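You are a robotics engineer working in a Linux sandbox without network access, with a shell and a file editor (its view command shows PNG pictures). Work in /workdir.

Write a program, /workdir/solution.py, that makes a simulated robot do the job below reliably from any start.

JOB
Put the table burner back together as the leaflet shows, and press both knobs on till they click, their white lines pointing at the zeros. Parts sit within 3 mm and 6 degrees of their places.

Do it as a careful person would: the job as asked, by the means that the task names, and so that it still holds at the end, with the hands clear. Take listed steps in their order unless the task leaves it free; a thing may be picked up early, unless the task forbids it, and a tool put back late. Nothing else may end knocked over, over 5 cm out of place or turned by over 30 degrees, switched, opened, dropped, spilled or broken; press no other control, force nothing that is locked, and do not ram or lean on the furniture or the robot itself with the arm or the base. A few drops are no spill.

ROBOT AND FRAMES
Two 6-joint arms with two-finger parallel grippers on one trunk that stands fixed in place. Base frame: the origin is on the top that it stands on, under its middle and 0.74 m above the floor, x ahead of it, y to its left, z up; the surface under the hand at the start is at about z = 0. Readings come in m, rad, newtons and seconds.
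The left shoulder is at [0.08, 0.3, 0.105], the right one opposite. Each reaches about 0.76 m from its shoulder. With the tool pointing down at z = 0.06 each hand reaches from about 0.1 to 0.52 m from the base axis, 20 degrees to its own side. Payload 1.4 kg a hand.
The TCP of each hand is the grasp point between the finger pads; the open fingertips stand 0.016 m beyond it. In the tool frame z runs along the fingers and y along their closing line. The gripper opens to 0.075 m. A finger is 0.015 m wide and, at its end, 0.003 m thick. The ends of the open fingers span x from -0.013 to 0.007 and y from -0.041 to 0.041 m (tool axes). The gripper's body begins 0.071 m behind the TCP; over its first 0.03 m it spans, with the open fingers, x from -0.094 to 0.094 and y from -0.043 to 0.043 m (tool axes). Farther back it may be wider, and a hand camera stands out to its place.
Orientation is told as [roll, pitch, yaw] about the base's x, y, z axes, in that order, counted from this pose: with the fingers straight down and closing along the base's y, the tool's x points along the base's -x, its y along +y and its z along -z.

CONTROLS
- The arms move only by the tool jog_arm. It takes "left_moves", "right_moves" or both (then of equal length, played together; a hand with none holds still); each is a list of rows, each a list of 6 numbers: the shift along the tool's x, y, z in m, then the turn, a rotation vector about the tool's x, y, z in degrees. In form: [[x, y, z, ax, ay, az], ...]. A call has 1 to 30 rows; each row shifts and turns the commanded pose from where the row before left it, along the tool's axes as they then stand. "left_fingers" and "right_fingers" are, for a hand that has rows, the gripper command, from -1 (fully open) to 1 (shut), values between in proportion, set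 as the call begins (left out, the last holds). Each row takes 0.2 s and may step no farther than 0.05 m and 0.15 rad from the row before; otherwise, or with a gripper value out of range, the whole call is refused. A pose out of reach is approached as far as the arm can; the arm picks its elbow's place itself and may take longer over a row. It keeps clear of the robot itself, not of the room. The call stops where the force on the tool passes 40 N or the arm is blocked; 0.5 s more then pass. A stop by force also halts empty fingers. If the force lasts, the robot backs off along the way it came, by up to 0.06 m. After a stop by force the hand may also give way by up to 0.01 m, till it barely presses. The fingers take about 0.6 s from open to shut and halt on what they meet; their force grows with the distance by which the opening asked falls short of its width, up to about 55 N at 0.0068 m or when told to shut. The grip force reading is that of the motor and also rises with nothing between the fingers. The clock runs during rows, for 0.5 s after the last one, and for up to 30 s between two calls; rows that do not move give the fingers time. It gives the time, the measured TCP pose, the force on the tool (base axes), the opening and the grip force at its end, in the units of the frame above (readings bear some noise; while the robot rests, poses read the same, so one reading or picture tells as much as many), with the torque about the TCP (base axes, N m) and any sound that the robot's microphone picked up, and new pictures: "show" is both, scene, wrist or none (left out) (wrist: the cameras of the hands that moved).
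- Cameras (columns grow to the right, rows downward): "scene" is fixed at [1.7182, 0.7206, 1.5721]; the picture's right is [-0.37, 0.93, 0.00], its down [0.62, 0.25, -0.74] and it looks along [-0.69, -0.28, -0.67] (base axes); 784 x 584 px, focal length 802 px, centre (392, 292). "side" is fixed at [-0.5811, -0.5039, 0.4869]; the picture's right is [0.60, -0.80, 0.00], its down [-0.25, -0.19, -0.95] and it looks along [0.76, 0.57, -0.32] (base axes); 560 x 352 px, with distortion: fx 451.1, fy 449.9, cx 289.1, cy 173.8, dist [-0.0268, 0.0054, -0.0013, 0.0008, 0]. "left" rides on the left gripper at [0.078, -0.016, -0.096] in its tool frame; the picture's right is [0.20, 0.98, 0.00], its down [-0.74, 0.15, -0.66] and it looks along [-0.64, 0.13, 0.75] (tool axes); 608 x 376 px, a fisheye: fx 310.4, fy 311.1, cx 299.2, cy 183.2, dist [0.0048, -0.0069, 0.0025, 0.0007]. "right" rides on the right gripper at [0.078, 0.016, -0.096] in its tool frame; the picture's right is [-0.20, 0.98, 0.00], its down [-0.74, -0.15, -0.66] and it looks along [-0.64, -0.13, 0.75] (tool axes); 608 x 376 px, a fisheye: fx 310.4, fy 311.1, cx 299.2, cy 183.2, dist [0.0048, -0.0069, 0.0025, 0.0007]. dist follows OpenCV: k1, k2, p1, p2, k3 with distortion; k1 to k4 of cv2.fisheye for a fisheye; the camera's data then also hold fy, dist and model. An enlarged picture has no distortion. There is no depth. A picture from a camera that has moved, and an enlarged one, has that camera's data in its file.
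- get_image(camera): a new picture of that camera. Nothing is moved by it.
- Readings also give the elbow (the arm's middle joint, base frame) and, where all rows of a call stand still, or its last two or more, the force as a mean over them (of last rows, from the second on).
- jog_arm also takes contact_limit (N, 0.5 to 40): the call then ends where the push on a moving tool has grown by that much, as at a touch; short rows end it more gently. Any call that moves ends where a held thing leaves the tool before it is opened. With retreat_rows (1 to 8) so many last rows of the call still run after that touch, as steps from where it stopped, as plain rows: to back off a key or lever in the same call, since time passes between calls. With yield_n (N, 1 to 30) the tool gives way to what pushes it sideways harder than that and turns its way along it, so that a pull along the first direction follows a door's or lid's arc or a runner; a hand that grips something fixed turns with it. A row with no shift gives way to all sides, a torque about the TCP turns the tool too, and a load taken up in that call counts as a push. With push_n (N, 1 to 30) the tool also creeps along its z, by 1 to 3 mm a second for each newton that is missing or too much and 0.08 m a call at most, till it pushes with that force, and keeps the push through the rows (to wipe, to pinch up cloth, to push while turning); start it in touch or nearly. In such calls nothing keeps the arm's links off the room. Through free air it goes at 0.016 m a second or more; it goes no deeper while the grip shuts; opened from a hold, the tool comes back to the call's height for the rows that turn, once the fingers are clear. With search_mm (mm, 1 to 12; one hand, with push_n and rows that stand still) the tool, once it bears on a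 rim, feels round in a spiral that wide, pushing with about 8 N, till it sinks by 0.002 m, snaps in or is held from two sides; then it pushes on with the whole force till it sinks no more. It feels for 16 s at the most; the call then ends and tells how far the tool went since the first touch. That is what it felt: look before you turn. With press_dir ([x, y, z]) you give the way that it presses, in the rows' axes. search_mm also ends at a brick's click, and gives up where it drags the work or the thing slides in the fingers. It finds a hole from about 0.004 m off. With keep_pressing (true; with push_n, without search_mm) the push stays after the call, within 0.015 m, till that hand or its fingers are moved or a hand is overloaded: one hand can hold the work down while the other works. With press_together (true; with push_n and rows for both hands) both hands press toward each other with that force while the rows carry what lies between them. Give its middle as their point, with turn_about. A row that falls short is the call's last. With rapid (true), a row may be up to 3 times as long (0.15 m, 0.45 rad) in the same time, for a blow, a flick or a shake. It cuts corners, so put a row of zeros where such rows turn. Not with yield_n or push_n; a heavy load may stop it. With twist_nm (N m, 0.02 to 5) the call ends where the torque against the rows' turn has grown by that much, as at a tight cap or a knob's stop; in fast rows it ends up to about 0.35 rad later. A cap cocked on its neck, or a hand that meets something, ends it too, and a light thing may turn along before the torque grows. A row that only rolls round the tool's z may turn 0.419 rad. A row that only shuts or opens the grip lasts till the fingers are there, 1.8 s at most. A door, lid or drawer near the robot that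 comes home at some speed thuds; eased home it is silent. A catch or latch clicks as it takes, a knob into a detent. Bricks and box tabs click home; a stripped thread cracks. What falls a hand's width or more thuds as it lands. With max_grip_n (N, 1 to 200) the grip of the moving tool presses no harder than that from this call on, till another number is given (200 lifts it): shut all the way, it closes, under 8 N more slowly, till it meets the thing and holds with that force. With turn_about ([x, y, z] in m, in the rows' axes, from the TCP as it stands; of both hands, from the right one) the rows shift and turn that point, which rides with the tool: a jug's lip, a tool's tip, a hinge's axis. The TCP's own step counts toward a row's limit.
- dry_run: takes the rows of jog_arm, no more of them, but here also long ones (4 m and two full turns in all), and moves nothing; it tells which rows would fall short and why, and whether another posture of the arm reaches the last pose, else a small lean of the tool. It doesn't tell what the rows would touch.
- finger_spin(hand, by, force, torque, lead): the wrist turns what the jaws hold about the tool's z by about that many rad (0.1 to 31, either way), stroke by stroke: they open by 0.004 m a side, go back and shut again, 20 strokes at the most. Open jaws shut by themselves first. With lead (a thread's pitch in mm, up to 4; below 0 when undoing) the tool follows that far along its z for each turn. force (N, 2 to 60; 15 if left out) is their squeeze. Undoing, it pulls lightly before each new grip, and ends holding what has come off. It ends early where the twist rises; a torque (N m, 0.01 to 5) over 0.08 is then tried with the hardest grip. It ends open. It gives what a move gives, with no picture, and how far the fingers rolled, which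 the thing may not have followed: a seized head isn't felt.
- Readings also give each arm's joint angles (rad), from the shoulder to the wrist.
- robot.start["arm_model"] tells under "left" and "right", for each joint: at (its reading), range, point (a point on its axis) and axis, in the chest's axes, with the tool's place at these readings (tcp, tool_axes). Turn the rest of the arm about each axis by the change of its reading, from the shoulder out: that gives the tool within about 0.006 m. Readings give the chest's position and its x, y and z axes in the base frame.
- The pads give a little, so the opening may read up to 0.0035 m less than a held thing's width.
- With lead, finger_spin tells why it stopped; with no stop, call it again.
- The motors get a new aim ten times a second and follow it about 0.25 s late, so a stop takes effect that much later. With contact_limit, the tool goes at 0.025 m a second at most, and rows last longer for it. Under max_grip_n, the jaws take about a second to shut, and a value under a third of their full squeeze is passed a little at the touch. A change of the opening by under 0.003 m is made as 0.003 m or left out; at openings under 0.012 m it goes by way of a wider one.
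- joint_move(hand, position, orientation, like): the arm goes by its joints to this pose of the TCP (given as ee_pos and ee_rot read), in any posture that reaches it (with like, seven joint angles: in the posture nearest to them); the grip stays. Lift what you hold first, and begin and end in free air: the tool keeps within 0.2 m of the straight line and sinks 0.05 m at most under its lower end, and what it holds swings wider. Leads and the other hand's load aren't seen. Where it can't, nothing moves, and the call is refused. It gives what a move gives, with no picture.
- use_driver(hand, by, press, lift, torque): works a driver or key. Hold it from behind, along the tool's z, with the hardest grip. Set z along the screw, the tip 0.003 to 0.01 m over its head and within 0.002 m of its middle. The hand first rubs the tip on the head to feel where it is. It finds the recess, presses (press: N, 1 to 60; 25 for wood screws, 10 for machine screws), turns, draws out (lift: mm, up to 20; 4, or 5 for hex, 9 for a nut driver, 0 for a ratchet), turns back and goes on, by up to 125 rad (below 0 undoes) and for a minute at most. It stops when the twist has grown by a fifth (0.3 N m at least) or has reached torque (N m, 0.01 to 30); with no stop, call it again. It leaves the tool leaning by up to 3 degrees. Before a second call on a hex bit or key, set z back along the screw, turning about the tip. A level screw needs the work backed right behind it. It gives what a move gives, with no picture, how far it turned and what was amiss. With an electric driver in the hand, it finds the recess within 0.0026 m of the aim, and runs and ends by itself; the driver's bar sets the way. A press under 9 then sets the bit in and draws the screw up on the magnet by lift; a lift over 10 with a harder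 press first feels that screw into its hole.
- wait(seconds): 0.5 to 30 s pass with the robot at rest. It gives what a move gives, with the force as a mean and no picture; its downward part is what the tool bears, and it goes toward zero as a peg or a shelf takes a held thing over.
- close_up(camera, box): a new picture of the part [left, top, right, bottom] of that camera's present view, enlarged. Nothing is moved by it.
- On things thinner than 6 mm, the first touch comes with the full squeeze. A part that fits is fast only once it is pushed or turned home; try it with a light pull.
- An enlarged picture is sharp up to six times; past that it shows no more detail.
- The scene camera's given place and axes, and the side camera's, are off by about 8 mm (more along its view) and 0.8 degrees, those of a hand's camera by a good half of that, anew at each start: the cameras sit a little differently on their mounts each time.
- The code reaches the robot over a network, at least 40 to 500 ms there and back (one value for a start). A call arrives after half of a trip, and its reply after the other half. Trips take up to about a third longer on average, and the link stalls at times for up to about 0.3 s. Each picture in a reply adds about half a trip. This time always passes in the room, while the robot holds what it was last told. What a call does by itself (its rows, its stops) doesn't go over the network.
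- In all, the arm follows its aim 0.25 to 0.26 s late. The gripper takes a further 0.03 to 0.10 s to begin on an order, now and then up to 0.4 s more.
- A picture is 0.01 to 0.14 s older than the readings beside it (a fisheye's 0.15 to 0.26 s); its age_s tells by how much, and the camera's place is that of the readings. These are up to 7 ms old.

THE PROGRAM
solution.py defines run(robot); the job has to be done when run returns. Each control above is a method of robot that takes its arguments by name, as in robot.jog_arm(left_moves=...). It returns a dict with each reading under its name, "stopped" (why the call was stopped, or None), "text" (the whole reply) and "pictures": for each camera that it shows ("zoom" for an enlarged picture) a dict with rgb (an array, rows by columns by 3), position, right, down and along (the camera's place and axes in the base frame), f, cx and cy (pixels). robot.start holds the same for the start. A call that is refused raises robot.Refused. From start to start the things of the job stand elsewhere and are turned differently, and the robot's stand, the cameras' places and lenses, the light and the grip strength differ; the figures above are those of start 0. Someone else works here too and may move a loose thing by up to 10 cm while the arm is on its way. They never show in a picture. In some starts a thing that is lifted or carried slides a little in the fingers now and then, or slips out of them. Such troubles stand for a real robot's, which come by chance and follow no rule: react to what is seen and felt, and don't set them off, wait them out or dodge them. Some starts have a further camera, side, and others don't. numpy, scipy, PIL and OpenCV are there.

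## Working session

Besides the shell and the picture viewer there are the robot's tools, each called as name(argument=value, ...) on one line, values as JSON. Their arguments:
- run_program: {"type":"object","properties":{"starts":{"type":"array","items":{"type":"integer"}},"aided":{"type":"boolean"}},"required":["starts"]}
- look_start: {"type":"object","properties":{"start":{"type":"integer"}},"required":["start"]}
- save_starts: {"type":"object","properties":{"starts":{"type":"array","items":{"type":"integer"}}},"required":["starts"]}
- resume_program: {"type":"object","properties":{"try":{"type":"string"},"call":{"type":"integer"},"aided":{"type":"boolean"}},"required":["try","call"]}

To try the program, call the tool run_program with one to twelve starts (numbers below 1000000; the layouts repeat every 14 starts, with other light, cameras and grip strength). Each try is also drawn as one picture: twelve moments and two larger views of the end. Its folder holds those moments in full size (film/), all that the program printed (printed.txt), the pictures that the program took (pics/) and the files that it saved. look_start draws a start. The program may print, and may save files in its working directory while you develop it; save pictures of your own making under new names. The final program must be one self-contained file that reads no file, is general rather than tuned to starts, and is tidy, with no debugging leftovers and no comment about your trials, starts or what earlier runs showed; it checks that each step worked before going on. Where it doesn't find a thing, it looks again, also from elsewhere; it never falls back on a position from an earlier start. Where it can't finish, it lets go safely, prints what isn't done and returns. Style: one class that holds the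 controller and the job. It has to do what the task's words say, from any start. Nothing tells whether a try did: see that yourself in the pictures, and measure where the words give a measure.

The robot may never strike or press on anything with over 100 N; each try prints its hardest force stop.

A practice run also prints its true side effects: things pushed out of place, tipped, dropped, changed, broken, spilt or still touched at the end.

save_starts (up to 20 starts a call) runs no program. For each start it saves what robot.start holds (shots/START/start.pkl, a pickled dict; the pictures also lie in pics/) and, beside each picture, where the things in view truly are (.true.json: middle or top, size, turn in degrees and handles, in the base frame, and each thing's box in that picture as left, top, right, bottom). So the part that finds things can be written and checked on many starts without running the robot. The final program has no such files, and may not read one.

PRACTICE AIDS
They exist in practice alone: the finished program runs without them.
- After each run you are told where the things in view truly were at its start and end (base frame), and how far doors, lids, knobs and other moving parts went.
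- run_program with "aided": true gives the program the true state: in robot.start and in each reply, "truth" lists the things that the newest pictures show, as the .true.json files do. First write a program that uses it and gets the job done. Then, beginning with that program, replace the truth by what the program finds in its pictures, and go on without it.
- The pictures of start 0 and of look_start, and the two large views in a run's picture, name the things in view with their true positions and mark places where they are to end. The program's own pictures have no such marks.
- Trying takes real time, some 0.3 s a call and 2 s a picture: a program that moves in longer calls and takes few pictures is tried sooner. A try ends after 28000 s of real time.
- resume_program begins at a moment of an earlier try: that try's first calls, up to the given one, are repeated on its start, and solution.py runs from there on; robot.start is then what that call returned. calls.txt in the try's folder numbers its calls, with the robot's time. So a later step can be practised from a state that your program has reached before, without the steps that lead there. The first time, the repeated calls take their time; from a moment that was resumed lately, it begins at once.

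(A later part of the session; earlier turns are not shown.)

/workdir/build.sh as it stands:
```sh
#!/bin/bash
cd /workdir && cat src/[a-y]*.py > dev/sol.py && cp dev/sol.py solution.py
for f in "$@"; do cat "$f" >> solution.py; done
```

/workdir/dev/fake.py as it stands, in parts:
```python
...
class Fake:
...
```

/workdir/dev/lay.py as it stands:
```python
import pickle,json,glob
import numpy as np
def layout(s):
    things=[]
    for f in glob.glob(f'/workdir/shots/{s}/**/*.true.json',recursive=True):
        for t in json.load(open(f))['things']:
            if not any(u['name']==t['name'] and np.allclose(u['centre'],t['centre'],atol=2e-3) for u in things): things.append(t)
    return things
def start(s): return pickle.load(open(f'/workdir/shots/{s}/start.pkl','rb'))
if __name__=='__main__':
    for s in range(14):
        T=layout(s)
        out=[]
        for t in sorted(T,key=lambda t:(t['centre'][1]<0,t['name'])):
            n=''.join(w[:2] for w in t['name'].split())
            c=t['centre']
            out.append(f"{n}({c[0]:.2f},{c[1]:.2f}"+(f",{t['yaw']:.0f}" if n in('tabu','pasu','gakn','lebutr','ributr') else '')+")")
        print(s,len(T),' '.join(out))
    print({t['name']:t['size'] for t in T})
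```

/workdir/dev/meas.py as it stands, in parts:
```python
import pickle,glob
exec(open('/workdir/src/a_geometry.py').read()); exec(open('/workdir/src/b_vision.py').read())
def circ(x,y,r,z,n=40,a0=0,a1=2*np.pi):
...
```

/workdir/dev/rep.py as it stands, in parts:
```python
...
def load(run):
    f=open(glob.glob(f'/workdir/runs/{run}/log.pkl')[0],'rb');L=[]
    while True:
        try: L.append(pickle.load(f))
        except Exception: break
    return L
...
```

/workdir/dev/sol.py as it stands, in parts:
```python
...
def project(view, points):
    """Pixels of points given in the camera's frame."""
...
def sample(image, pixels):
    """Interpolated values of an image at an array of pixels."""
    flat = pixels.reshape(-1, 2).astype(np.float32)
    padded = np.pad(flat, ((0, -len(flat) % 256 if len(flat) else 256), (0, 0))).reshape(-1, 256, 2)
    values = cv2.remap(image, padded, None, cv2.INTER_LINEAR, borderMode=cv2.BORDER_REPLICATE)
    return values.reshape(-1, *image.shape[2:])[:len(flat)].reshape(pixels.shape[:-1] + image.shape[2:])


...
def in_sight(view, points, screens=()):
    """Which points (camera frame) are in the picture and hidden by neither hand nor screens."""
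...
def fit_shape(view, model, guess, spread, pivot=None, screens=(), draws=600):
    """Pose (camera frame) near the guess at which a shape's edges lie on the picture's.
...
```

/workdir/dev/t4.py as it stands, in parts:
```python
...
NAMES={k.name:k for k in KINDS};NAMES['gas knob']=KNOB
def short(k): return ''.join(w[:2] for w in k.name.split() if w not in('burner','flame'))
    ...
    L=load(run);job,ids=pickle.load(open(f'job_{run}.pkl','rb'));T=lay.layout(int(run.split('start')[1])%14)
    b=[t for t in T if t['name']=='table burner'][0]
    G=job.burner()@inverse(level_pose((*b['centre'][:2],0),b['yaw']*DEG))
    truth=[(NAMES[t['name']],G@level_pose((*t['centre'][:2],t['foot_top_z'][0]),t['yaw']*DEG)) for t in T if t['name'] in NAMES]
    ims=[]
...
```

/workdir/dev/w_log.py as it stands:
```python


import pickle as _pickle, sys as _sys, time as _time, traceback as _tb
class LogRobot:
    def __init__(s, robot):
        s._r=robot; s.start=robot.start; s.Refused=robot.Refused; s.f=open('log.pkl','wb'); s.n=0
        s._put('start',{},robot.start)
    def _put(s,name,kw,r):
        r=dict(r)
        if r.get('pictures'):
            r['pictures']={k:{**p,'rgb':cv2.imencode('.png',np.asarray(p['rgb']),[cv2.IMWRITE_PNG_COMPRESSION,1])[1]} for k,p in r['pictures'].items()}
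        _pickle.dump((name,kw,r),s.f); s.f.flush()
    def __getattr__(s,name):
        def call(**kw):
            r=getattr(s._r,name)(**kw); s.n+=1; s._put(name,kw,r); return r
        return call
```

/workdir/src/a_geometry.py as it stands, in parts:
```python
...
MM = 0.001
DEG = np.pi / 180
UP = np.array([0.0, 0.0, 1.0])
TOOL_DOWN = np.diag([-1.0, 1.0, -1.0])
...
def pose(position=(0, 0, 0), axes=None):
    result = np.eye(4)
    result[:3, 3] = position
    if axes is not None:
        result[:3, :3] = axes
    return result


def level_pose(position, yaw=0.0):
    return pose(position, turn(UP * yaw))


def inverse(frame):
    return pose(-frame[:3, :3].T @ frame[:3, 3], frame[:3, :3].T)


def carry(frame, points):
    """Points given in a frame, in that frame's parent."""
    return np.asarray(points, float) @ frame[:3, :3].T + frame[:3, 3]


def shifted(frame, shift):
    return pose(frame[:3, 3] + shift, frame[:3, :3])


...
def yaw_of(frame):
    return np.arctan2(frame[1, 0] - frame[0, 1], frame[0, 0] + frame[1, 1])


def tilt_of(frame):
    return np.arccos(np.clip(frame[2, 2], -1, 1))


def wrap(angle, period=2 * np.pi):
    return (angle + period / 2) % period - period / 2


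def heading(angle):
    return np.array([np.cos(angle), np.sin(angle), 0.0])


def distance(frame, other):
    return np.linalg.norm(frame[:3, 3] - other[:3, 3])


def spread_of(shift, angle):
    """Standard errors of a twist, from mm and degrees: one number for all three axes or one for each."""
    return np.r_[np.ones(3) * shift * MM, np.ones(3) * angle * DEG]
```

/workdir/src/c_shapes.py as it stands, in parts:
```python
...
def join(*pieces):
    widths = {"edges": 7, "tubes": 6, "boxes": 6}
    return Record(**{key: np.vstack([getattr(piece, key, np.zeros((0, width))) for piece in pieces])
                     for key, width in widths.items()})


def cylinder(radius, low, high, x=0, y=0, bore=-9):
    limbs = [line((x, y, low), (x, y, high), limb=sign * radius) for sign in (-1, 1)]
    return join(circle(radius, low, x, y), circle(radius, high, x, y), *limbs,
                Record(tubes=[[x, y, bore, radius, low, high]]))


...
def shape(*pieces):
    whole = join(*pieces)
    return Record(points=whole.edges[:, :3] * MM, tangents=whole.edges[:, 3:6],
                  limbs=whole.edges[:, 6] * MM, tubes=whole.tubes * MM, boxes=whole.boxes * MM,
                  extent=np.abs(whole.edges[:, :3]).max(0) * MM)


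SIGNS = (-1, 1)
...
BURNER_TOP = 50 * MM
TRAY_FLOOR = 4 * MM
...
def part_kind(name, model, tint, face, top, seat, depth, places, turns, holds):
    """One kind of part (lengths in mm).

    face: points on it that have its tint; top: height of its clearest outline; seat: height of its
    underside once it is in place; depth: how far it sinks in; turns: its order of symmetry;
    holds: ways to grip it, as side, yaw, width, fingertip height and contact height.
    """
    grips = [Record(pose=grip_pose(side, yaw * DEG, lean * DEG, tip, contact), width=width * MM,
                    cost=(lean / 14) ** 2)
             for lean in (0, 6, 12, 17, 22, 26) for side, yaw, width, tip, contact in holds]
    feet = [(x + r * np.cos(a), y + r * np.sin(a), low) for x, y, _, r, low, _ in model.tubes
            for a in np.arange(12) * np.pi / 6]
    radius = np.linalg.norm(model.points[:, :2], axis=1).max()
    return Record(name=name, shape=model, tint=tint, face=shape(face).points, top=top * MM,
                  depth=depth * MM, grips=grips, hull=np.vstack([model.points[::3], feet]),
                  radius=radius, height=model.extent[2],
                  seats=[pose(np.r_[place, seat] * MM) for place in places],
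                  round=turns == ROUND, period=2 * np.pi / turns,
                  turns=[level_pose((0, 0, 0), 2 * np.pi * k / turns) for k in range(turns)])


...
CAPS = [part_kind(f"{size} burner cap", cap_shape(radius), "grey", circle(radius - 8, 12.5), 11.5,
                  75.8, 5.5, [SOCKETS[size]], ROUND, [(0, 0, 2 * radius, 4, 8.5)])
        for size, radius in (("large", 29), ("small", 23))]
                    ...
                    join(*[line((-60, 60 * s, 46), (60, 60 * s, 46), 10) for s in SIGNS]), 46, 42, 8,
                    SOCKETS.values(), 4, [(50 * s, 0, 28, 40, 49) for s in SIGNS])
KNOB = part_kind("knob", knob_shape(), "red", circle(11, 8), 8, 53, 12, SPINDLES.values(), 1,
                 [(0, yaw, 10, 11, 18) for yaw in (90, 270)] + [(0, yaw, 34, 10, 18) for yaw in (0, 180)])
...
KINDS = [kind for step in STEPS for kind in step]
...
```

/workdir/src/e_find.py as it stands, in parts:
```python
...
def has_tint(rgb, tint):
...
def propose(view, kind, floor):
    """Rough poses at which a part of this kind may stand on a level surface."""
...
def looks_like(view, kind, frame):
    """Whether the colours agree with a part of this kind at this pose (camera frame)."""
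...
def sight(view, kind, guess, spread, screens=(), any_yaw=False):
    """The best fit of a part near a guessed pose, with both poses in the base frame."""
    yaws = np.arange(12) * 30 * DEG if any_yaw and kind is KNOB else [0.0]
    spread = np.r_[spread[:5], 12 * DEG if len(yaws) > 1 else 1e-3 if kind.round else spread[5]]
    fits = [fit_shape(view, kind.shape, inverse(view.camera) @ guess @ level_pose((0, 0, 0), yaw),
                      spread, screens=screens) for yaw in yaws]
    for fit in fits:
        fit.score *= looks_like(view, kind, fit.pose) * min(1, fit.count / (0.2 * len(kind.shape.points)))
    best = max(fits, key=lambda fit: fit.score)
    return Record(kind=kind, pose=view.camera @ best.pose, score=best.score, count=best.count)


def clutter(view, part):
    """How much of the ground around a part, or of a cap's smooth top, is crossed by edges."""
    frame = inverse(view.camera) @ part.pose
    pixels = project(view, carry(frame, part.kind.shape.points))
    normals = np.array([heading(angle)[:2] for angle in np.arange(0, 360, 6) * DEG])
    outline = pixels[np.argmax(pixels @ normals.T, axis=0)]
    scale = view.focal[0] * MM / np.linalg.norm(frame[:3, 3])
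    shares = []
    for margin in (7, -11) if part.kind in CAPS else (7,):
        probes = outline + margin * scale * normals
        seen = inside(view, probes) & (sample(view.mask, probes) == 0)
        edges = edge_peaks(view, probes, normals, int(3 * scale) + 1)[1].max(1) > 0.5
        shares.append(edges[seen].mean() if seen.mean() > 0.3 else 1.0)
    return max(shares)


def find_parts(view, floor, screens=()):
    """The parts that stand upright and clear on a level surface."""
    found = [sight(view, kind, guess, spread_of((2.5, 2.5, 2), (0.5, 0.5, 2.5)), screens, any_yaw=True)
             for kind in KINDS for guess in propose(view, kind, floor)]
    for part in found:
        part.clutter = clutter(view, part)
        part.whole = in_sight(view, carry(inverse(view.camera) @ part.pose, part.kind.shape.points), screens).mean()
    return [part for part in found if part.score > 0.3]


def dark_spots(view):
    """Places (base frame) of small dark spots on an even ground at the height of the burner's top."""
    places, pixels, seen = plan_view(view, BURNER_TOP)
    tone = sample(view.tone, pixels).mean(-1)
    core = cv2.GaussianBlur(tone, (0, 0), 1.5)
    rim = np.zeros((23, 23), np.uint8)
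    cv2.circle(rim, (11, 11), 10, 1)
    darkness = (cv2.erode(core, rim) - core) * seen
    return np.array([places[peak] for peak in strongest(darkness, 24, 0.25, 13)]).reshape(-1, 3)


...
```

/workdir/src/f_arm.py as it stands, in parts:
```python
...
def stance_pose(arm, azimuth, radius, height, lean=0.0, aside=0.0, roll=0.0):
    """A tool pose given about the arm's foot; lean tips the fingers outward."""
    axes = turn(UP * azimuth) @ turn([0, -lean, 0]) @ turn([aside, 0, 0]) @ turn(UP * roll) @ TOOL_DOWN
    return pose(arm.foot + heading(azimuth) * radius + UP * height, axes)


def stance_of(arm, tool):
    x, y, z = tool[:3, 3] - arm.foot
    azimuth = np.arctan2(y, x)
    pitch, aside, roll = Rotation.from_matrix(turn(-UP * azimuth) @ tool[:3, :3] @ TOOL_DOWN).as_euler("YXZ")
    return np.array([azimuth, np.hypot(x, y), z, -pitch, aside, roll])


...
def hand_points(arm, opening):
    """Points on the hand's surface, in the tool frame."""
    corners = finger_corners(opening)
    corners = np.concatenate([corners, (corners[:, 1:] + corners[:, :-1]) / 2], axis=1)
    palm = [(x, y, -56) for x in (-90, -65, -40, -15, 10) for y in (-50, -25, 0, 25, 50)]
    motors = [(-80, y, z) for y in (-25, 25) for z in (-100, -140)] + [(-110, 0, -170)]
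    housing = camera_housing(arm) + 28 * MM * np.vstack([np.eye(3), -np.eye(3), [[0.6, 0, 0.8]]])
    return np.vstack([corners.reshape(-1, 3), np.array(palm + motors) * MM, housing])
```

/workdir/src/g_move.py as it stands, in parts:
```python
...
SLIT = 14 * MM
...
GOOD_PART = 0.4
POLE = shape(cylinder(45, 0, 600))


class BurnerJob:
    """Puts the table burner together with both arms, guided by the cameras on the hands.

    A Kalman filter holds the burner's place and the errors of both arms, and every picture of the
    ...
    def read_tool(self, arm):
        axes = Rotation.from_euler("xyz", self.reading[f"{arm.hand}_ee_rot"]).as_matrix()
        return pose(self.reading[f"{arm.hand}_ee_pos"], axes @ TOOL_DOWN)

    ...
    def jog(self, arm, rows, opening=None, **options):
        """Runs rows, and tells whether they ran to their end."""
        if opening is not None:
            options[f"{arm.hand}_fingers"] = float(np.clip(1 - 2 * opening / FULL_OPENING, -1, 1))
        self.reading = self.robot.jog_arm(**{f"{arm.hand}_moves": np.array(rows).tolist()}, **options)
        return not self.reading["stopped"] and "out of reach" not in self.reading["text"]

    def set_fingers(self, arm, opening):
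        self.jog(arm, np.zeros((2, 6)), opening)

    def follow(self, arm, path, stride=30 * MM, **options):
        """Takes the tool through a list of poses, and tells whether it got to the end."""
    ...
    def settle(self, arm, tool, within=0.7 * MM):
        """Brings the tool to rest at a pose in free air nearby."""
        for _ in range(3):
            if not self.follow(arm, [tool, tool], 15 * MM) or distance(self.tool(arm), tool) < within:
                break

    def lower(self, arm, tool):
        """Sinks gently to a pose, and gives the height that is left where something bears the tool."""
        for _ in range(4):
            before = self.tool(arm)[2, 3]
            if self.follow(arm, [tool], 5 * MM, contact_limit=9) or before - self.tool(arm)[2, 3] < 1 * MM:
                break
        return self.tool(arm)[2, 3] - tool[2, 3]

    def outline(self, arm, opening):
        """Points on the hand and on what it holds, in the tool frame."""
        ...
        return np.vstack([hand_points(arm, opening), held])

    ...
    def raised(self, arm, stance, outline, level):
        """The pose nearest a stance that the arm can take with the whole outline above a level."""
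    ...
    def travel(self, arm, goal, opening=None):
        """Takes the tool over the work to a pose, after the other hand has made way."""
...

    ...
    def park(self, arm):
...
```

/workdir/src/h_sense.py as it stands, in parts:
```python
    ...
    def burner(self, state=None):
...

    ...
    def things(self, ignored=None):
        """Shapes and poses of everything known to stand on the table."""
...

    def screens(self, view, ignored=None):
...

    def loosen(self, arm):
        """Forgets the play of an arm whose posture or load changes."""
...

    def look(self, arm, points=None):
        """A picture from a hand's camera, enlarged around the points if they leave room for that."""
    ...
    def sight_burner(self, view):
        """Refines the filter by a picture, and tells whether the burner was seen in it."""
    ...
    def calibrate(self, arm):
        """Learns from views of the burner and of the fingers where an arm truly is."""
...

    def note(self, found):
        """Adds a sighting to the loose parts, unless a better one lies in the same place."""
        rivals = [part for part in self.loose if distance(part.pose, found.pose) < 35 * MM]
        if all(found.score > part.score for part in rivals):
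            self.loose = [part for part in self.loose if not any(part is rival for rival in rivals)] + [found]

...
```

```bash
cd /workdir; python3 - <<'E'
p='src/e_find.py'; s=open(p).read()
a=s.index("def find_parts(");b=s.index("def dark_spots(")
s=s[:a]+'''def find_parts(view, floor, screens=(), known=()):
    """The parts that stand upright and clear on a level surface."""
    guesses = [(kind, guess) for kind in KINDS for guess in propose(view, kind, floor)]
    found = [sight(view, kind, guess, spread_of((3, 3, 2), (0.5, 0.5, 2.5)), screens, any_yaw=True)
             for kind, guess in guesses + [(part.kind, part.pose) for part in known]
             if in_sight(view, carry(inverse(view.camera) @ guess, kind.hull), screens).mean() > 0.55]
    return [part for part in found if part.score > 0.45 and part.score - 0.5 * clutter(view, part) > 0.3]


'''+s[b:]
s=s.replace("return Record(kind=kind, pose=view.camera @ best.pose, score=best.score, count=best.count)","return Record(kind=kind, pose=view.camera @ best.pose, score=best.score, merit=(best.score - 0.3) * best.count)")
s=s.replace("for margin in (7, -11) if part.kind in CAPS else (7,):","for margin in (7, -11) if \"cap\" in part.kind.name else (7,):")
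open(p,'w').write(s)

p='src/f_arm.py'; s=open(p).read()
s=s.replace('''    corners = np.concatenate([corners, (corners[:, 1:] + corners[:, :-1]) / 2], axis=1)
''','''    corners = np.concatenate([corners, (corners[:, 1:] + corners[:, :-1]) / 2], axis=1)
    corners = np.concatenate([corners, (corners[:, :, 1:3] + corners[:, :, 2:4]) / 2], axis=2)
''')
open(p,'w').write(s)

p='src/c_shapes.py'; s=open(p).read()
s=s.replace('''width=width * MM,
                    cost=(lean / 14) ** 2)''','''width=width * MM,
                    opening=min(width + 15, 75) * MM, cost=(lean / 14) ** 2)''')
open(p,'w').write(s)

p='src/a_geometry.py'; s=open(p).read()
s=s.replace('''def tilt_of(frame):''','''def levelled(frame):
    return level_pose(frame[:3, 3], yaw_of(frame))


def tilt_of(frame):''')
open(p,'w').write(s)

p='src/h_sense.py'; s=open(p).read()
s=s[:s.index("    def note(self, found):")]
s+='''    def forget(self, *parts):
        self.loose = [part for part in self.loose if not any(part is other for other in parts)]

    def survey(self, arm):
        """Updates the loose parts by a picture from where a hand is, and gives those that it shows."""
        view = self.look(arm)
        self.surveys.append(view)
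        shown = find_parts(view, TRAY_FLOOR, self.screens(view)[:2], self.loose)
        for found in sorted(shown, key=lambda part: part.merit):
            found.pose = levelled(found.pose)
            rivals = [part for part in self.loose if distance(part.pose, found.pose) < 35 * MM]
            if all(part.kind is found.kind or part.merit < found.merit for part in rivals):
                self.forget(*rivals)
                self.loose.append(found)
        return [part for part in self.loose if any(part is found for found in shown)]

    def survey_from(self, arm, azimuth, radius, lean, roll):
        self.travel(arm, stance_pose(arm, azimuth * DEG * arm.side, radius, 0.16 + lean * MM, lean * DEG,
                                     roll=roll * DEG * arm.side), SLIT)
        self.survey(arm)

    def stock(self, kind, count):
        """That many loose parts of a kind, searched for with both hands if they aren't known."""
        for stances, arm in product((SURVEYS[:4], SURVEYS[4:]), sorted(self.arms, key=lambda arm: arm.parked)):
            for stance in stances:
                parts = sorted((part for part in self.loose if part.kind is kind), key=lambda part: -part.merit)
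                if len(parts) >= count:
                    return parts[:count]
                self.survey_from(arm, *stance)
        raise RuntimeError(f"a {kind.name} wasn't found")

    def look_at_seat(self, arm, kind, seat):
        """A picture of a seat, of the burner around it and of what the hand holds."""
        around = carry(self.burner() @ seat, [(50 * MM * a, 50 * MM * b, 0) for a in SIGNS for b in SIGNS])
        around[:, 2] = BURNER_TOP
        part = self.tool(arm) @ arm.hold if arm.load else self.burner() @ seat
        return self.look(arm, np.vstack([around, carry(part, kind.hull)]))

    def sight_load(self, view):
        """Measures how a hand holds its part, and tells whether the part is still there."""
        arm = view.arm
        for spread in (spread_of(2, 2.5), spread_of(5, 9)):
            fit = fit_shape(view, arm.load.kind.shape, view.tool @ arm.hold, spread, view.tool)
            if fit.score > GOOD_PART and looks_like(view, arm.load.kind, fit.pose):
                arm.hold = inverse(view.tool) @ fit.pose
                return True
        return False
'''
open(p,'w').write(s)
p='src/g_move.py'; s=open(p).read()
s=s.replace("POLE = shape(cylinder(45, 0, 600))\n",'''POLE = shape(cylinder(45, 0, 600))
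HOVER = 25 * MM
# Stances to look for parts from: azimuth toward the arm's own side, radius, lean and roll.
SURVEYS = [(10, 0.3, 8, -75), (25, 0.21, 0, 0), (-5, 0.3, 8, 75), (-35, 0.3, 8, 75),
           (-50, 0.21, 0, 0), (-15, 0.21, 0, 0), (40, 0.22, 0, 90), (60, 0.21, 0, 0), (50, 0.27, 5, -75)]
''')
open(p,'w').write(s)
E
cat > src/i_plan.py <<'E'

    # ------------------------------------------------------------ planning

    def strain(self, arm, tool):
        """The cost of reaching a pose from straight above."""
        spare = self.spare(arm, shifted(tool, UP * HOVER))
        if spare > 0:
            spare = min(spare, self.spare(arm, tool))
        return 0.1 / spare if spare > 0 else np.inf

    def squeeze(self, arm, tool, grip, part):
        """The cost of having the open hand close to other things."""
        gap = self.gap(carry(tool, hand_points(arm, grip.opening)), part).min()
        return (5 * MM / gap) ** 2 if gap > 2 * MM else np.inf

    def holds(self, part, frame):
        """For each hand and grip, the best tool pose for a part at this pose, with its cost."""
        result = []
        for arm, grip in product(self.arms, part.kind.grips):
            tools = [frame @ spin @ grip.pose for spin in part.kind.turns]
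            strains = [self.strain(arm, tool) + grip.cost / 2 for tool in tools]
            best = Record(arm=arm, grip=grip, tool=None, cost=np.inf)
            for index in np.argsort(strains):
                if strains[index] < best.cost:
                    cost = strains[index] + self.squeeze(arm, tools[index], grip, part)
                    if cost < best.cost:
                        best.tool, best.cost = tools[index], cost
            result.append(best)
        return result

    def free_spots(self, part):
        """A few poses on bare ground at which one hand can put a part down for the other."""
        places = np.array(list(product(np.arange(0.12, 0.45, 0.015), np.arange(-0.3, 0.3, 0.015), [0])))
        reach = part.kind.radius + 12 * MM
        patch = np.array([heading(angle) * reach * share for angle in np.arange(12) * 30 * DEG
                          for share in (0.2, 0.6, 1)])
        points = (places[:, None] + patch).reshape(-1, 3)
        roughness = np.full(len(places), np.inf)
        for view in map(self.locate, self.surveys):
            local = carry(inverse(view.camera), points)
            pixels = project(view, local).reshape(len(places), -1, 2)
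            seen = in_sight(view, local, self.screens(view)[:2]) & (np.linalg.norm(local, axis=1) < 0.5)
            rough = np.ptp(sample(view.tone, pixels), axis=1).max(1)
            blue = has_tint(sample(view.rgb, pixels), "blue").mean(1)
            better = seen.reshape(len(places), -1).all(1) & (blue % 1 == 0) & (rough < roughness)
            roughness[better], places[better, 2] = rough[better], TRAY_FLOOR * blue[better]
        clear = self.gap(points + UP * 10 * MM, part).reshape(len(places), -1).min(1) > 12 * MM
        bare = clear & (roughness < 0.35)
        places = np.vstack([places[bare], carry(self.burner(), [(0, -0.072, BURNER_TOP)] * int(reach < 0.05)).reshape(-1, 3)])
        spots = []
        for place in sorted(places, key=lambda place: max(np.linalg.norm(place - arm.foot) for arm in self.arms)):
            if all(np.linalg.norm(place - other) > 45 * MM for other in spots):
                spots.append(place)
        yaws = [0] if part.kind.round else np.arange(0, part.kind.period, 30 * DEG)
        return [level_pose(place, yaw) for place in spots[:7] + [part.pose[:3, 3]] for yaw in yaws]

    def plan(self, kind):
        """The next move for a part of this kind: to a free seat or, if no hand can do that, part of the way."""
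        def cheapest(picks, places):
            pick, place = min(zip(picks, places), key=lambda pair: pair[0].cost + pair[1].cost)
            return Record(arm=pick.arm, grip=pick.grip, pick=pick.tool, place=place.tool,
                          cost=pick.cost + place.cost)

        seats = self.free_seats(kind)
        parts = self.stock(kind, len(seats))
        picks = [self.holds(part, part.pose) for part in parts]
        places = [self.holds(parts[0], self.burner() @ seat) for seat in seats]
        costs = np.array([[min(cheapest(pick, place).cost, 15) for place in places] for pick in picks])
        order = min(permutations(range(len(seats))), key=lambda order: costs[range(len(seats)), order].sum())
        index = np.argmin(costs[range(len(seats)), order])
        part, seat, pick, place = parts[index], seats[order[index]], picks[index], places[order[index]]
        move = cheapest(pick, place)
        for spot in self.free_spots(part) if move.cost > 6 else ():
            between = self.holds(part, spot)
            relay = cheapest(pick, between)
            relay.cost += cheapest(between, place).cost + 1
            if relay.cost < move.cost:
                move, seat = relay, None
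        if move.cost == np.inf:
            raise RuntimeError(f"no hand can take a {kind.name} to its place")
        move.part, move.seat = part, seat
        return move

    def free_seats(self, kind):
        return [seat for seat in kind.seats if not any(part.seat is seat for part in self.fitted)]
E
cat > src/j_work.py <<'E'

    # ------------------------------------------------------------ working

    def approach(self, arm, tool, height, opening=None):
        """Travels to at least this height over a pose, and clear of all that stands on the table."""
        stance = stance_of(arm, shifted(tool, UP * height))
        self.travel(arm, self.raised(arm, stance, self.outline(arm, opening or self.opening(arm)), 0.07), opening)

    def pick_up(self, move):
        """Takes hold of a part, and tells whether that worked."""
        arm, grip, kind = move.arm, move.grip, move.part.kind
        planned = move.part.pose
        hold = inverse(move.pick) @ planned

        def aim(part):
            """The tool pose for a new sighting of the part, or None if it takes a new plan."""
            tool = level_pose(part.pose[:3, 3], yaw_of(planned if kind.round else part.pose)) @ inverse(hold)
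            same = distance(tool, move.pick) < 30 * MM and abs(wrap(yaw_of(tool @ hold) - yaw_of(planned))) < 20 * DEG
            return tool if same and self.strain(arm, tool) + self.squeeze(arm, tool, grip, part) < np.inf else None

        self.approach(arm, move.pick, HOVER + 15 * MM, grip.opening)
        near = [part for part in self.survey(arm) if part.kind is kind and distance(part.pose, planned) < 35 * MM]
        self.forget(move.part)
        if not near or aim(near[0]) is None:
            return False
        part = near[0]
        self.settle(arm, shifted(aim(part), UP * HOVER), 2 * MM)
        view = self.look(arm, carry(part.pose, kind.hull))
        seen = sight(view, kind, part.pose, spread_of(2.5, (1, 1, 3)), self.screens(view, part), any_yaw=True)
        if seen.score < GOOD_PART:
            self.forget(part)
            return False
        part.pose = levelled(seen.pose)
        tool = aim(part)
        if tool is None:
            return False
        self.settle(arm, shifted(tool, UP * 0.8 * HOVER), 1 * MM)
        if self.lower(arm, tool) < 3 * MM:
            self.set_fingers(arm, 0)
            if abs(self.opening(arm) + 1 * MM - grip.width) < 4 * MM:
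                arm.load, arm.hold = part, hold
                self.forget(part)
                return True
            self.set_fingers(arm, grip.opening)
        return False

    def let_go(self, arm):
        """Opens the fingers a little, lifts them off the part and gives the part."""
        part, tool = arm.load, self.tool(arm)
        part.pose, arm.load = levelled(tool @ arm.hold), None
        self.set_fingers(arm, self.opening(arm) + 13 * MM)
        self.follow(arm, [shifted(tool, UP * HOVER)] * 2, 10 * MM)
        self.loosen(arm)
        return part

    def put_down(self, move):
        arm = move.arm
        self.approach(arm, move.place, HOVER)
        self.settle(arm, shifted(move.place, UP * 12 * MM), 2 * MM)
        self.lower(arm, shifted(move.place, -UP * 2 * MM))
        self.loose.append(self.let_go(arm))

    def seated(self, kind, seat, frame):
        """The pose of a part in its seat that is turned most like the given one."""
        place = self.burner() @ seat
        offset = yaw_of(frame) - yaw_of(place)
        return place @ level_pose((0, 0, 0), offset if kind.round else offset - wrap(offset, kind.period))

    def seating_tool(self, arm, seat, height=0.0):
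        """The tool pose that has the held part this high over its seat."""
        return shifted(self.seated(arm.load.kind, seat, self.tool(arm) @ arm.hold), UP * height) @ inverse(arm.hold)

    def measure(self, arm, seat):
        """Looks at the held part and its seat, and gives the way from the seat to the part."""
        view = self.look_at_seat(arm, arm.load.kind, seat)
        if not self.sight_load(view):
            raise RuntimeError(f"the {arm.load.kind.name} was lost")
        if not self.sight_burner(view):
            print("no burner")
        return (self.tool(arm) @ arm.hold - self.burner() @ seat)[:3, 3]

    def put_in(self, move):
        arm, seat, kind = move.arm, move.seat, move.part.kind
        self.approach(arm, move.place, kind.depth + 20 * MM)
        self.measure(arm, seat)
        for _ in range(3):
            self.settle(arm, self.seating_tool(arm, seat, kind.depth + 5 * MM))
            if np.linalg.norm(self.measure(arm, seat)[:2]) < 1 * MM:
                break
        self.follow(arm, [self.seating_tool(arm, seat, kind.depth + 1.5 * MM)])
        self.lower(arm, self.seating_tool(arm, seat, kind.depth - 2.5 * MM))
        if kind is KNOB:
            down = self.read_tool(arm)[:3, :3].T @ -UP
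            self.jog(arm, np.zeros((10, 6)), push_n=30, press_dir=down.tolist())
        else:
            self.lower(arm, self.seating_tool(arm, seat, -2 * MM))
        self.measure(arm, seat)
        part = self.let_go(arm)
        part.seat = seat
        self.fitted.append(part)
        view = self.look_at_seat(arm, kind, seat)
        self.sight_burner(view)

    def work(self):
        for arm in self.arms:
            self.calibrate(arm)
            for stance in SURVEYS[:3]:
                self.survey_from(arm, *stance)
        for kind in KINDS:
            for _ in range(8):
                if self.free_seats(kind):
                    move = self.plan(kind)
                    if self.pick_up(move):
                        (self.put_down if move.seat is None else self.put_in)(move)
        for arm in self.arms:
            self.park(arm)
E
./build.sh; cd dev; cat > t6.py <<'E'
from fake import *
from t4 import NAMES,short
import time,sys
S=np.array([DEG,MM,MM,DEG,DEG,DEG])
def spots(job,part):
    places = np.array(list(product(np.arange(0.12, 0.45, 0.015), np.arange(-0.3, 0.3, 0.015), [0])))
    reach = part.kind.radius + 12 * MM
    patch = np.array([heading(angle) * reach * share for angle in np.arange(12) * 30 * DEG for share in (0.2, 0.6, 1)])
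    points = (places[:, None] + patch).reshape(-1, 3)
    ok = job.gap(points + UP * 10 * MM, part).reshape(len(places), -1).min(1) > 12 * MM
    for t in job.trays:
        l=carry(inverse(level_pose(t['centre'],t['yaw']*DEG)),points)
        ok&=~np.all(np.abs(l[:,:2])<np.array(t['size'][:2])/2,axis=1).reshape(len(places),-1).any(1)
    places=np.vstack([places[ok],carry(job.burner(),[(0,-.072,.05)])]);sp=[]
    for place in sorted(places, key=lambda place: max(np.linalg.norm(place - arm.foot) for arm in job.arms)):
        if all(np.linalg.norm(place - other) > 45 * MM for other in sp): sp.append(place)
    yaws = [0] if part.kind.round else np.arange(0, part.kind.period, 30 * DEG)
    return [level_pose(place, yaw) for place in sp[:7] + [part.pose[:3, 3]] for yaw in yaws]
for n in map(int,sys.argv[1:]):
    r=Fake(n);job=BurnerJob(r);t0=time.time();T=lay.layout(n)
    b=[t for t in T if t['name']=='table burner'][0];job.state[:3]=*b['centre'][:2],b['yaw']*DEG
    job.trays=[t for t in T if 'tray' in t['name']];job.free_spots=lambda p:spots(job,p)
    job.loose=[Record(kind=NAMES[t['name']],pose=level_pose((*t['centre'][:2],t['foot_top_z'][0]),t['yaw']*DEG),merit=1) for t in T if t['name'] in NAMES]
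    out=[]
    try:
      for kind in KINDS:
        while job.free_seats(kind):
            m=job.plan(kind);a=m.arm
            out.append(f"{short(kind)}{a.hand[0].upper()}{round(tilt_of(m.pick@pose(axes=TOOL_DOWN))/DEG)}:{m.cost:.1f}"+('w' if kind is KNOB and m.grip.width>.02 else ''))
            job.approach(a,m.pick,.04,m.grip.opening);job.follow(a,[m.pick]);a.load,a.hold=m.part,inverse(m.pick)@m.part.pose;job.forget(m.part);job.set_fingers(a,m.grip.width)
            job.approach(a,m.place,kind.depth+.02);job.follow(a,[m.place]);p=job.let_go(a)
            if m.seat is None: job.loose.append(p);out[-1]+='>(%d,%d,%d)'%tuple(p.pose[:3,3]/MM)
            else: p.seat=m.seat;job.fitted.append(p)
    except Exception as e:
        import traceback;out.append('FAIL '+repr(e)+traceback.format_exc().split('\n')[-4][:150])
    print(n,' '.join(out),f'rows {r.rows} {time.time()-t0:.0f}s',flush=True)
E
python3 t6.py 0 1 2 3 4 5 6 > o1.txt 2>&1 & python3 t6.py 7 8 9 10 11 12 13 > o2.txt 2>&1; wait; cat o1.txt o2.txt
```

```text
0 drriL0:1.8 drriR0:2.0 laboL0:1.6 smboR12:4.1 lacrL26:4.5 smcrL0:1.1 lacaL0:1.1 smcaR12:2.1 pasuL6:4.9 FAIL RuntimeError('no hand can take a pan support to its place')  File "/workdir/dev/sol.py", line 1147, in plan rows 793 3s
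1 drriR0:1.8 drriL0:1.8 laboL0:2.0 smboR0:3.5 lacrR17:2.7 smcrL0:1.0 lacaL12:1.7 smcaR0:1.2 pasuL6:4.8 FAIL RuntimeError('no hand can take a pan support to its place')  File "/workdir/dev/sol.py", line 1147, in plan rows 827 3s
2 drriL0:1.7 drriR0:1.9 laboL0:2.1 smboR0:3.5 lacrR12:1.6 smcrL0:0.9 lacaL12:1.7 smcaR6:1.5 pasuL6:4.7 FAIL RuntimeError('no hand can take a pan support to its place')  File "/workdir/dev/sol.py", line 1147, in plan rows 835 4s
3 drriL0:1.8 drriR0:2.0 laboL0:2.2 smboR12:4.4 lacrR0:3.0>(164,-59,0) lacrL12:1.5 smcrL0:0.9 lacaL12:1.8 smcaR17:2.6 pasuL6:4.8 FAIL RuntimeError('no hand can take a pan support to its place')  File "/workdir/dev/sol.py", line 1147, in plan rows 804 4s
4 drriR0:1.8 drriL0:1.8 laboL0:1.9 smboR0:3.4 lacrR0:1.3 smcrL0:0.9 lacaL0:1.6 smcaR0:1.2 pasuL6:4.7 FAIL RuntimeError('no hand can take a pan support to its place')  File "/workdir/dev/sol.py", line 1147, in plan rows 797 4s
5 drriR0:1.8 drriL0:1.8 laboL0:1.9 smboR0:3.4 lacrR22:3.8 smcrL0:1.3 lacaL0:1.5 smcaR0:1.2 pasuR6:4.8 FAIL RuntimeError('no hand can take a pan support to its place')  File "/workdir/dev/sol.py", line 1147, in plan rows 773 3s
6 drriR0:1.8 drriL0:1.8 laboL0:1.7 smboR17:4.8 lacrR0:1.0 smcrL0:1.1 lacaL0:1.1 smcaR17:2.7 pasuL6:4.8 FAIL RuntimeError('no hand can take a pan support to its place')  File "/workdir/dev/sol.py", line 1147, in plan rows 764 4s
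7 drriR0:1.7 drriL0:2.0 laboL12:2.5 smboR0:3.4 lacrR0:1.4 smcrL17:2.5 lacaL12:2.2 smcaR0:1.1 pasuR6:4.8 FAIL RuntimeError('no hand can take a pan support to its place')  File "/workdir/dev/sol.py", line 1147, in plan rows 725 3s
8 drriR0:1.8 drriL0:1.8 laboL0:1.9 smboR0:3.4 lacrR17:2.6 smcrL0:1.0 lacaL0:1.4 smcaR0:1.2 pasuL6:4.8 FAIL RuntimeError('no hand can take a pan support to its place')  File "/workdir/dev/sol.py", line 1147, in plan rows 807 4s
9 drriR0:1.8 drriL0:1.8 laboL0:3.5>(119,89,0) laboR0:1.7 smboR0:3.4 lacrR0:1.0 smcrL0:1.3 lacaR22:4.2 smcaR0:1.1 pasuR6:4.9 FAIL RuntimeError('no hand can take a pan support to its place')  File "/workdir/dev/sol.py", line 1147, in plan rows 884 5s
10 drriL0:1.8 drriR0:1.8 laboL0:1.7 smboR0:3.9 lacrR0:2.5>(119,89,0) lacrL0:1.0 smcrL0:1.3 lacaL0:1.2 smcaR12:1.7 pasuL12:5.0 FAIL RuntimeError('no hand can take a pan support to its place')  File "/workdir/dev/sol.py", line 1147, in plan rows 884 5s
11 drriR0:1.8 drriL0:1.8 laboL0:1.9 smboR0:3.4 lacrR12:2.4 smcrL0:1.0 lacaL0:1.3 smcaR0:1.1 pasuR6:4.8 FAIL RuntimeError('no hand can take a pan support to its place')  File "/workdir/dev/sol.py", line 1147, in plan rows 831 4s
12 drriL0:1.8 drriR0:1.8 laboL0:1.8 smboR0:3.5 lacrR12:1.7 smcrL0:0.9 lacaL0:1.3 smcaR0:1.5 pasuL6:4.8 FAIL RuntimeError('no hand can take a pan support to its place')  File "/workdir/dev/sol.py", line 1147, in plan rows 839 4s
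13 drriL0:1.7 drriR0:1.9 laboL0:2.0 smboR0:3.4 lacrR12:1.6 smcrL0:0.9 lacaL12:1.8 smcaR0:1.3 pasuL6:4.7 FAIL RuntimeError('no hand can take a pan support to its place')  File "/workdir/dev/sol.py", line 1147, in plan rows 789 4s
```

```bash
cd /workdir; python3 - <<'E'
p='src/i_plan.py'; s=open(p).read()
s=s.replace('''    def squeeze(self, arm, tool, grip, part):
        """The cost of having the open hand close to other things."""
        gap = self.gap(carry(tool, hand_points(arm, grip.opening)), part).min()
''','''    def squeeze(self, arm, tool, grip, part, in_seat=False):
        """The cost of having the open hand close to other things; seats leave room for the fingertips."""
        points = hand_points(arm, grip.opening)
        gap = self.gap(carry(tool, points[points[:, 2] < 5 * MM] if in_seat else points), part).min()
''')
s=s.replace("def holds(self, part, frame):","def holds(self, part, frame, in_seat=False):").replace("tools[index], grip, part)","tools[index], grip, part, in_seat)")
s=s.replace("self.holds(parts[0], self.burner() @ seat)","self.holds(parts[0], self.burner() @ seat, in_seat=True)").replace("np.arange(0.12, 0.45","np.arange(0.15, 0.45")
open(p,'w').write(s)
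p='src/c_shapes.py'; s=open(p).read()
s=s.replace("[(50 * s, 0, 28, 40, 49) for s in SIGNS]","[(50 * s, 0, 28, 45, 50) for s in SIGNS]")
open(p,'w').write(s)
p='src/j_work.py'; s=open(p).read()
s=s.replace("self.opening(arm) + 13 * MM","self.opening(arm) + 10 * MM")
open(p,'w').write(s)
E
sed -i 's/np.arange(0.12, 0.45/np.arange(0.15, 0.45/' dev/t6.py; ./build.sh; wc dev/sol.py; cd dev; python3 t6.py 0 1 2 3 4 5 6 > o1.txt 2>&1 & python3 t6.py 7 8 9 10 11 12 13 > o2.txt 2>&1; wait; cat o1.txt o2.txt | sed 's/drri[^ ]* //g'
```

```text
 1269  7847 63998 dev/sol.py
0 laboL0:0.8 smboR12:1.6 lacrL26:4.3 smcrL0:0.9 lacaL0:0.8 smcaR12:1.8 pasuL6:1.1 pasuR12:1.8 knR6:0.9 knL0:1.0w rows 1021 3s
1 laboL0:1.1 smboR0:1.0 lacrR17:2.6 smcrL0:0.8 lacaL12:1.4 smcaR0:0.9 pasuR6:1.2 pasuL6:1.4 knL0:0.8 knR12:2.1w rows 1073 3s
2 laboL0:1.2 smboR0:1.1 lacrR12:1.5 smcrL0:0.8 lacaL12:1.5 smcaR6:1.2 pasuL6:1.1 pasuR0:1.5 knL0:1.2 knR0:2.3w>(150,-135,0) knL0:0.9 rows 1266 6s
3 laboL0:1.3 smboR12:1.9 lacrR0:2.9>(149,-44,0) lacrL12:1.4 smcrL0:0.8 lacaL12:1.5 smcaR17:2.3 pasuL6:1.6 pasuR12:2.0 knL0:0.9w knL26:5.6 rows 1067 4s
4 laboL0:1.1 smboR0:1.0 lacrR0:1.1 smcrL0:0.8 lacaL0:1.3 smcaR0:0.9 pasuR0:1.0 pasuL6:1.3 knL0:1.1w knR17:4.3w rows 1085 4s
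5 laboL0:1.1 smboR0:0.9 lacrR22:3.6 smcrL0:1.1 lacaL0:1.2 smcaR0:0.9 pasuR0:1.1 pasuL0:1.3 knR0:0.8 knL0:0.9w rows 1008 3s
6 laboL0:0.9 smboR17:2.4 lacrR0:0.9 smcrL0:0.9 lacaL0:0.8 smcaR17:2.4 pasuR6:1.1 pasuL6:1.2 knR12:1.8 knL0:2.0w rows 1036 4s
7 laboL12:1.7 smboR0:0.9 lacrR0:1.2 smcrL17:2.3 lacaL12:1.9 smcaR0:0.8 pasuR6:1.1 pasuL17:2.3 knL0:1.0w knR0:1.0w rows 973 3s
8 laboL0:1.1 smboR0:0.9 lacrR17:2.4 smcrL0:0.8 lacaL0:1.1 smcaR0:0.9 pasuR6:1.1 pasuL6:1.2 knL0:0.9w knR12:1.6 rows 1044 4s
9 laboL0:2.7>(149,74,0) laboR0:0.9 smboR0:1.0 lacrR0:0.8 smcrL0:1.2 lacaR22:3.9 smcaR0:0.8 pasuR6:1.4 pasuL6:1.4 knR0:0.9w knL0:2.4>(149,104,0) knR6:1.0 rows 1297 7s
10 laboL0:0.9 smboR0:1.4 lacrR0:2.4>(149,89,0) lacrL0:0.8 smcrL0:1.1 lacaL0:0.9 smcaR12:1.5 pasuL6:1.2 pasuR12:1.6 knL0:0.9w knR0:3.8w rows 1114 4s
11 laboL0:1.0 smboR0:0.9 lacrR12:2.3 smcrL0:0.9 lacaL0:1.1 smcaR0:0.8 pasuR0:1.1 pasuL0:1.2 knL0:0.8 knR0:1.6w rows 1082 4s
12 laboL0:1.0 smboR0:1.0 lacrR12:1.6 smcrL0:0.8 lacaL0:1.0 smcaR0:1.3 pasuL6:1.2 pasuR0:1.2 knL0:0.9w knR0:2.3>(149,-120,0) knL0:0.8 rows 1283 7s
13 laboL0:1.2 smboR0:0.9 lacrR12:1.5 smcrL0:0.8 lacaL12:1.5 smcaR0:1.0 pasuR0:1.1 pasuL6:1.5 knL6:1.2w knR17:2.5 rows 1055 4s
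```

```bash
cd /workdir; cat > dev/w_run.py <<'E'

def run(robot):
    job=BurnerJob(LogRobot(robot))
    try: job.work()
    except Exception: print(_tb.format_exc()[-600:])
E
./build.sh dev/w_log.py dev/w_run.py
```

```text
(no output)
```

run_program(starts=[13,2], aided=true)

```text
start 13: the program ran to its end; ended at 621 s after 388 calls; force stops 0; side effects: none; picture: runs/009_start13/film.png
truly, at the start (base frame, m): table burner middle [0.296, 0.051, 0.033], turned 166.0 degrees; drip ring middle [0.221, 0.47, 0.011], turned -90.0 degrees; large burner body middle [0.414, 0.344, 0.022], turned -90.0 degrees; large flame crown middle [0.339, -0.181, 0.012], turned -87.0 degrees; large burner cap middle [0.246, 0.343, 0.011], turned -90.0 degrees; pan support middle [0.378, 0.465, 0.031], turned -90.0 degrees; drip ring middle [0.238, -0.313, 0.011], turned -87.0 degrees; small burner body middle [0.424, -0.177, 0.022], turned -87.0 degrees; small flame crown middle [0.329, 0.343, 0.012], turned -90.0 degrees; small burner cap middle [0.256, -0.185, 0.011], turned -87.0 degrees; pan support middle [0.395, -0.3, 0.031], turned -87.0 degrees; gas knob middle [0.179, 0.366, 0.016], turned -55.0 degrees; gas knob middle [0.183, -0.199, 0.016], turned -144.0 degrees; right burner tray middle [0.318, -0.257, 0.007], turned -87.0 degrees; left burner tray middle [0.304, 0.418, 0.007], turned -90.0 degrees; burner leaflet middle [0.595, 0.1, 0.133], turned -90.0 degrees
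truly, at the end (base frame, m): table burner middle [0.296, 0.051, 0.033], turned 166.0 degrees; drip ring middle [0.365, 0.004, 0.057], turned -145.0 degrees; large burner body middle [0.365, 0.004, 0.052], turned -134.0 degrees; large flame crown middle [0.365, 0.004, 0.073], turned -116.0 degrees; large burner cap middle [0.365, 0.004, 0.082], turned 17.0 degrees; pan support middle [0.383, 0.466, 0.031], turned -90.0 degrees; drip ring middle [0.213, 0.043, 0.057], turned -40.0 degrees; small burner body middle [0.214, 0.043, 0.052], turned 124.0 degrees; small flame crown middle [0.214, 0.043, 0.073], turned -57.0 degrees; small burner cap middle [0.214, 0.043, 0.082], turned 125.0 degrees; pan support middle [0.215, 0.042, 0.071], turned -14.0 degrees; gas knob middle [0.179, 0.366, 0.016], turned -55.0 degrees; gas knob middle [0.183, -0.199, 0.016], turned -144.0 degrees; red staff t-shirt middle [0.138, -0.537, 0.044], its own corners (two of the hem, then the upper outer ends) [[0.129, -0.443, 0.005], [0.157, -0.547, 0.002], [0.008, -0.456, 0.012], [0.197, -0.467, 0.001]], the middle of its top edge [0.105, -0.648, 0.005], 12% lying open; burner leaflet middle [0.595, 0.1, 0.133], turned -90.0 degrees; right burner tray middle [0.318, -0.257, 0.007], turned -87.0 degrees
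Traceback (most recent call last):
  File "solution.py", line 1289, in run
    try: job.work()
         ~~~~~~~~^^
  File "solution.py", line 1267, in work
    (self.put_down if move.seat is None else self.put_in)(move)
    ~~~~~~~~~~~~~~~~~~~~~~~~~~~~~~~~~~~~~~~~~~~~~~~~~~~~~^^^^^^
  File "solution.py", line 1238, in put_in
    self.measure(arm, seat)
    ~~~~~~~~~~~~^^^^^^^^^^^
  File "solution.py", line 1230, in measure
    raise RuntimeError(f"the {arm.load.kind.name} was lost")
RuntimeError: the pan support was lost

start 2: the program ran to its end; ended at 614 s after 446 calls; force stops 0; side effects: none; picture: runs/009_start2/film.png
truly, at the start (base frame, m): table burner middle [0.303, 0.062, 0.033], turned 159.0 degrees; drip ring middle [0.27, 0.451, 0.011], turned -88.0 degrees; large burner body middle [0.467, 0.333, 0.022], turned -88.0 degrees; large flame crown middle [0.39, -0.225, 0.012], turned -91.0 degrees; large burner cap middle [0.299, 0.326, 0.011], turned -88.0 degrees; pan support middle [0.427, 0.453, 0.031], turned -88.0 degrees; drip ring middle [0.281, -0.351, 0.011], turned -91.0 degrees; small burner body middle [0.475, -0.227, 0.022], turned -91.0 degrees; small flame crown middle [0.382, 0.329, 0.012], turned -88.0 degrees; small burner cap middle [0.307, -0.224, 0.011], turned -91.0 degrees; pan support middle [0.438, -0.348, 0.031], turned -91.0 degrees; gas knob middle [0.231, 0.346, 0.016], turned -53.0 degrees; gas knob middle [0.253, -0.252, 0.016], turned 90.0 degrees; right burner tray middle [0.364, -0.3, 0.007], turned -91.0 degrees; left burner tray middle [0.354, 0.403, 0.007], turned -88.0 degrees; burner leaflet middle [0.649, 0.092, 0.133], turned -90.0 degrees
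truly, at the end (base frame, m): table burner middle [0.303, 0.062, 0.033], turned 159.0 degrees; drip ring middle [0.22, 0.064, 0.057], turned -170.0 degrees; large burner body middle [0.367, 0.009, 0.052], turned -140.0 degrees; large flame crown middle [0.367, 0.01, 0.073], turned 142.0 degrees; large burner cap middle [0.367, 0.01, 0.082], turned -94.0 degrees; pan support middle [0.221, 0.064, 0.071], turned 159.0 degrees; drip ring middle [0.366, 0.009, 0.057], turned -70.0 degrees; small burner body middle [0.221, 0.064, 0.052], turned -38.0 degrees; small flame crown middle [0.221, 0.065, 0.073], turned -140.0 degrees; small burner cap middle [0.221, 0.064, 0.082], turned 38.0 degrees; pan support middle [0.366, 0.008, 0.071], turned -21.0 degrees; gas knob middle [0.259, 0.165, 0.065], turned 160.0 degrees; gas knob middle [0.404, 0.109, 0.065], turned 158.0 degrees; red staff t-shirt middle [0.188, -0.587, 0.044], its own corners (two of the hem, then the upper outer ends) [[0.179, -0.493, 0.005], [0.207, -0.597, 0.002], [0.058, -0.506, 0.012], [0.247, -0.517, 0.001]], the middle of its top edge [0.155, -0.698, 0.005], 12% lying open; left burner tray middle [0.354, 0.403, 0.007], turned -88.0 degrees; right burner tray middle [0.364, -0.3, 0.007], turned -91.0 degrees
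no burner
no burner
```

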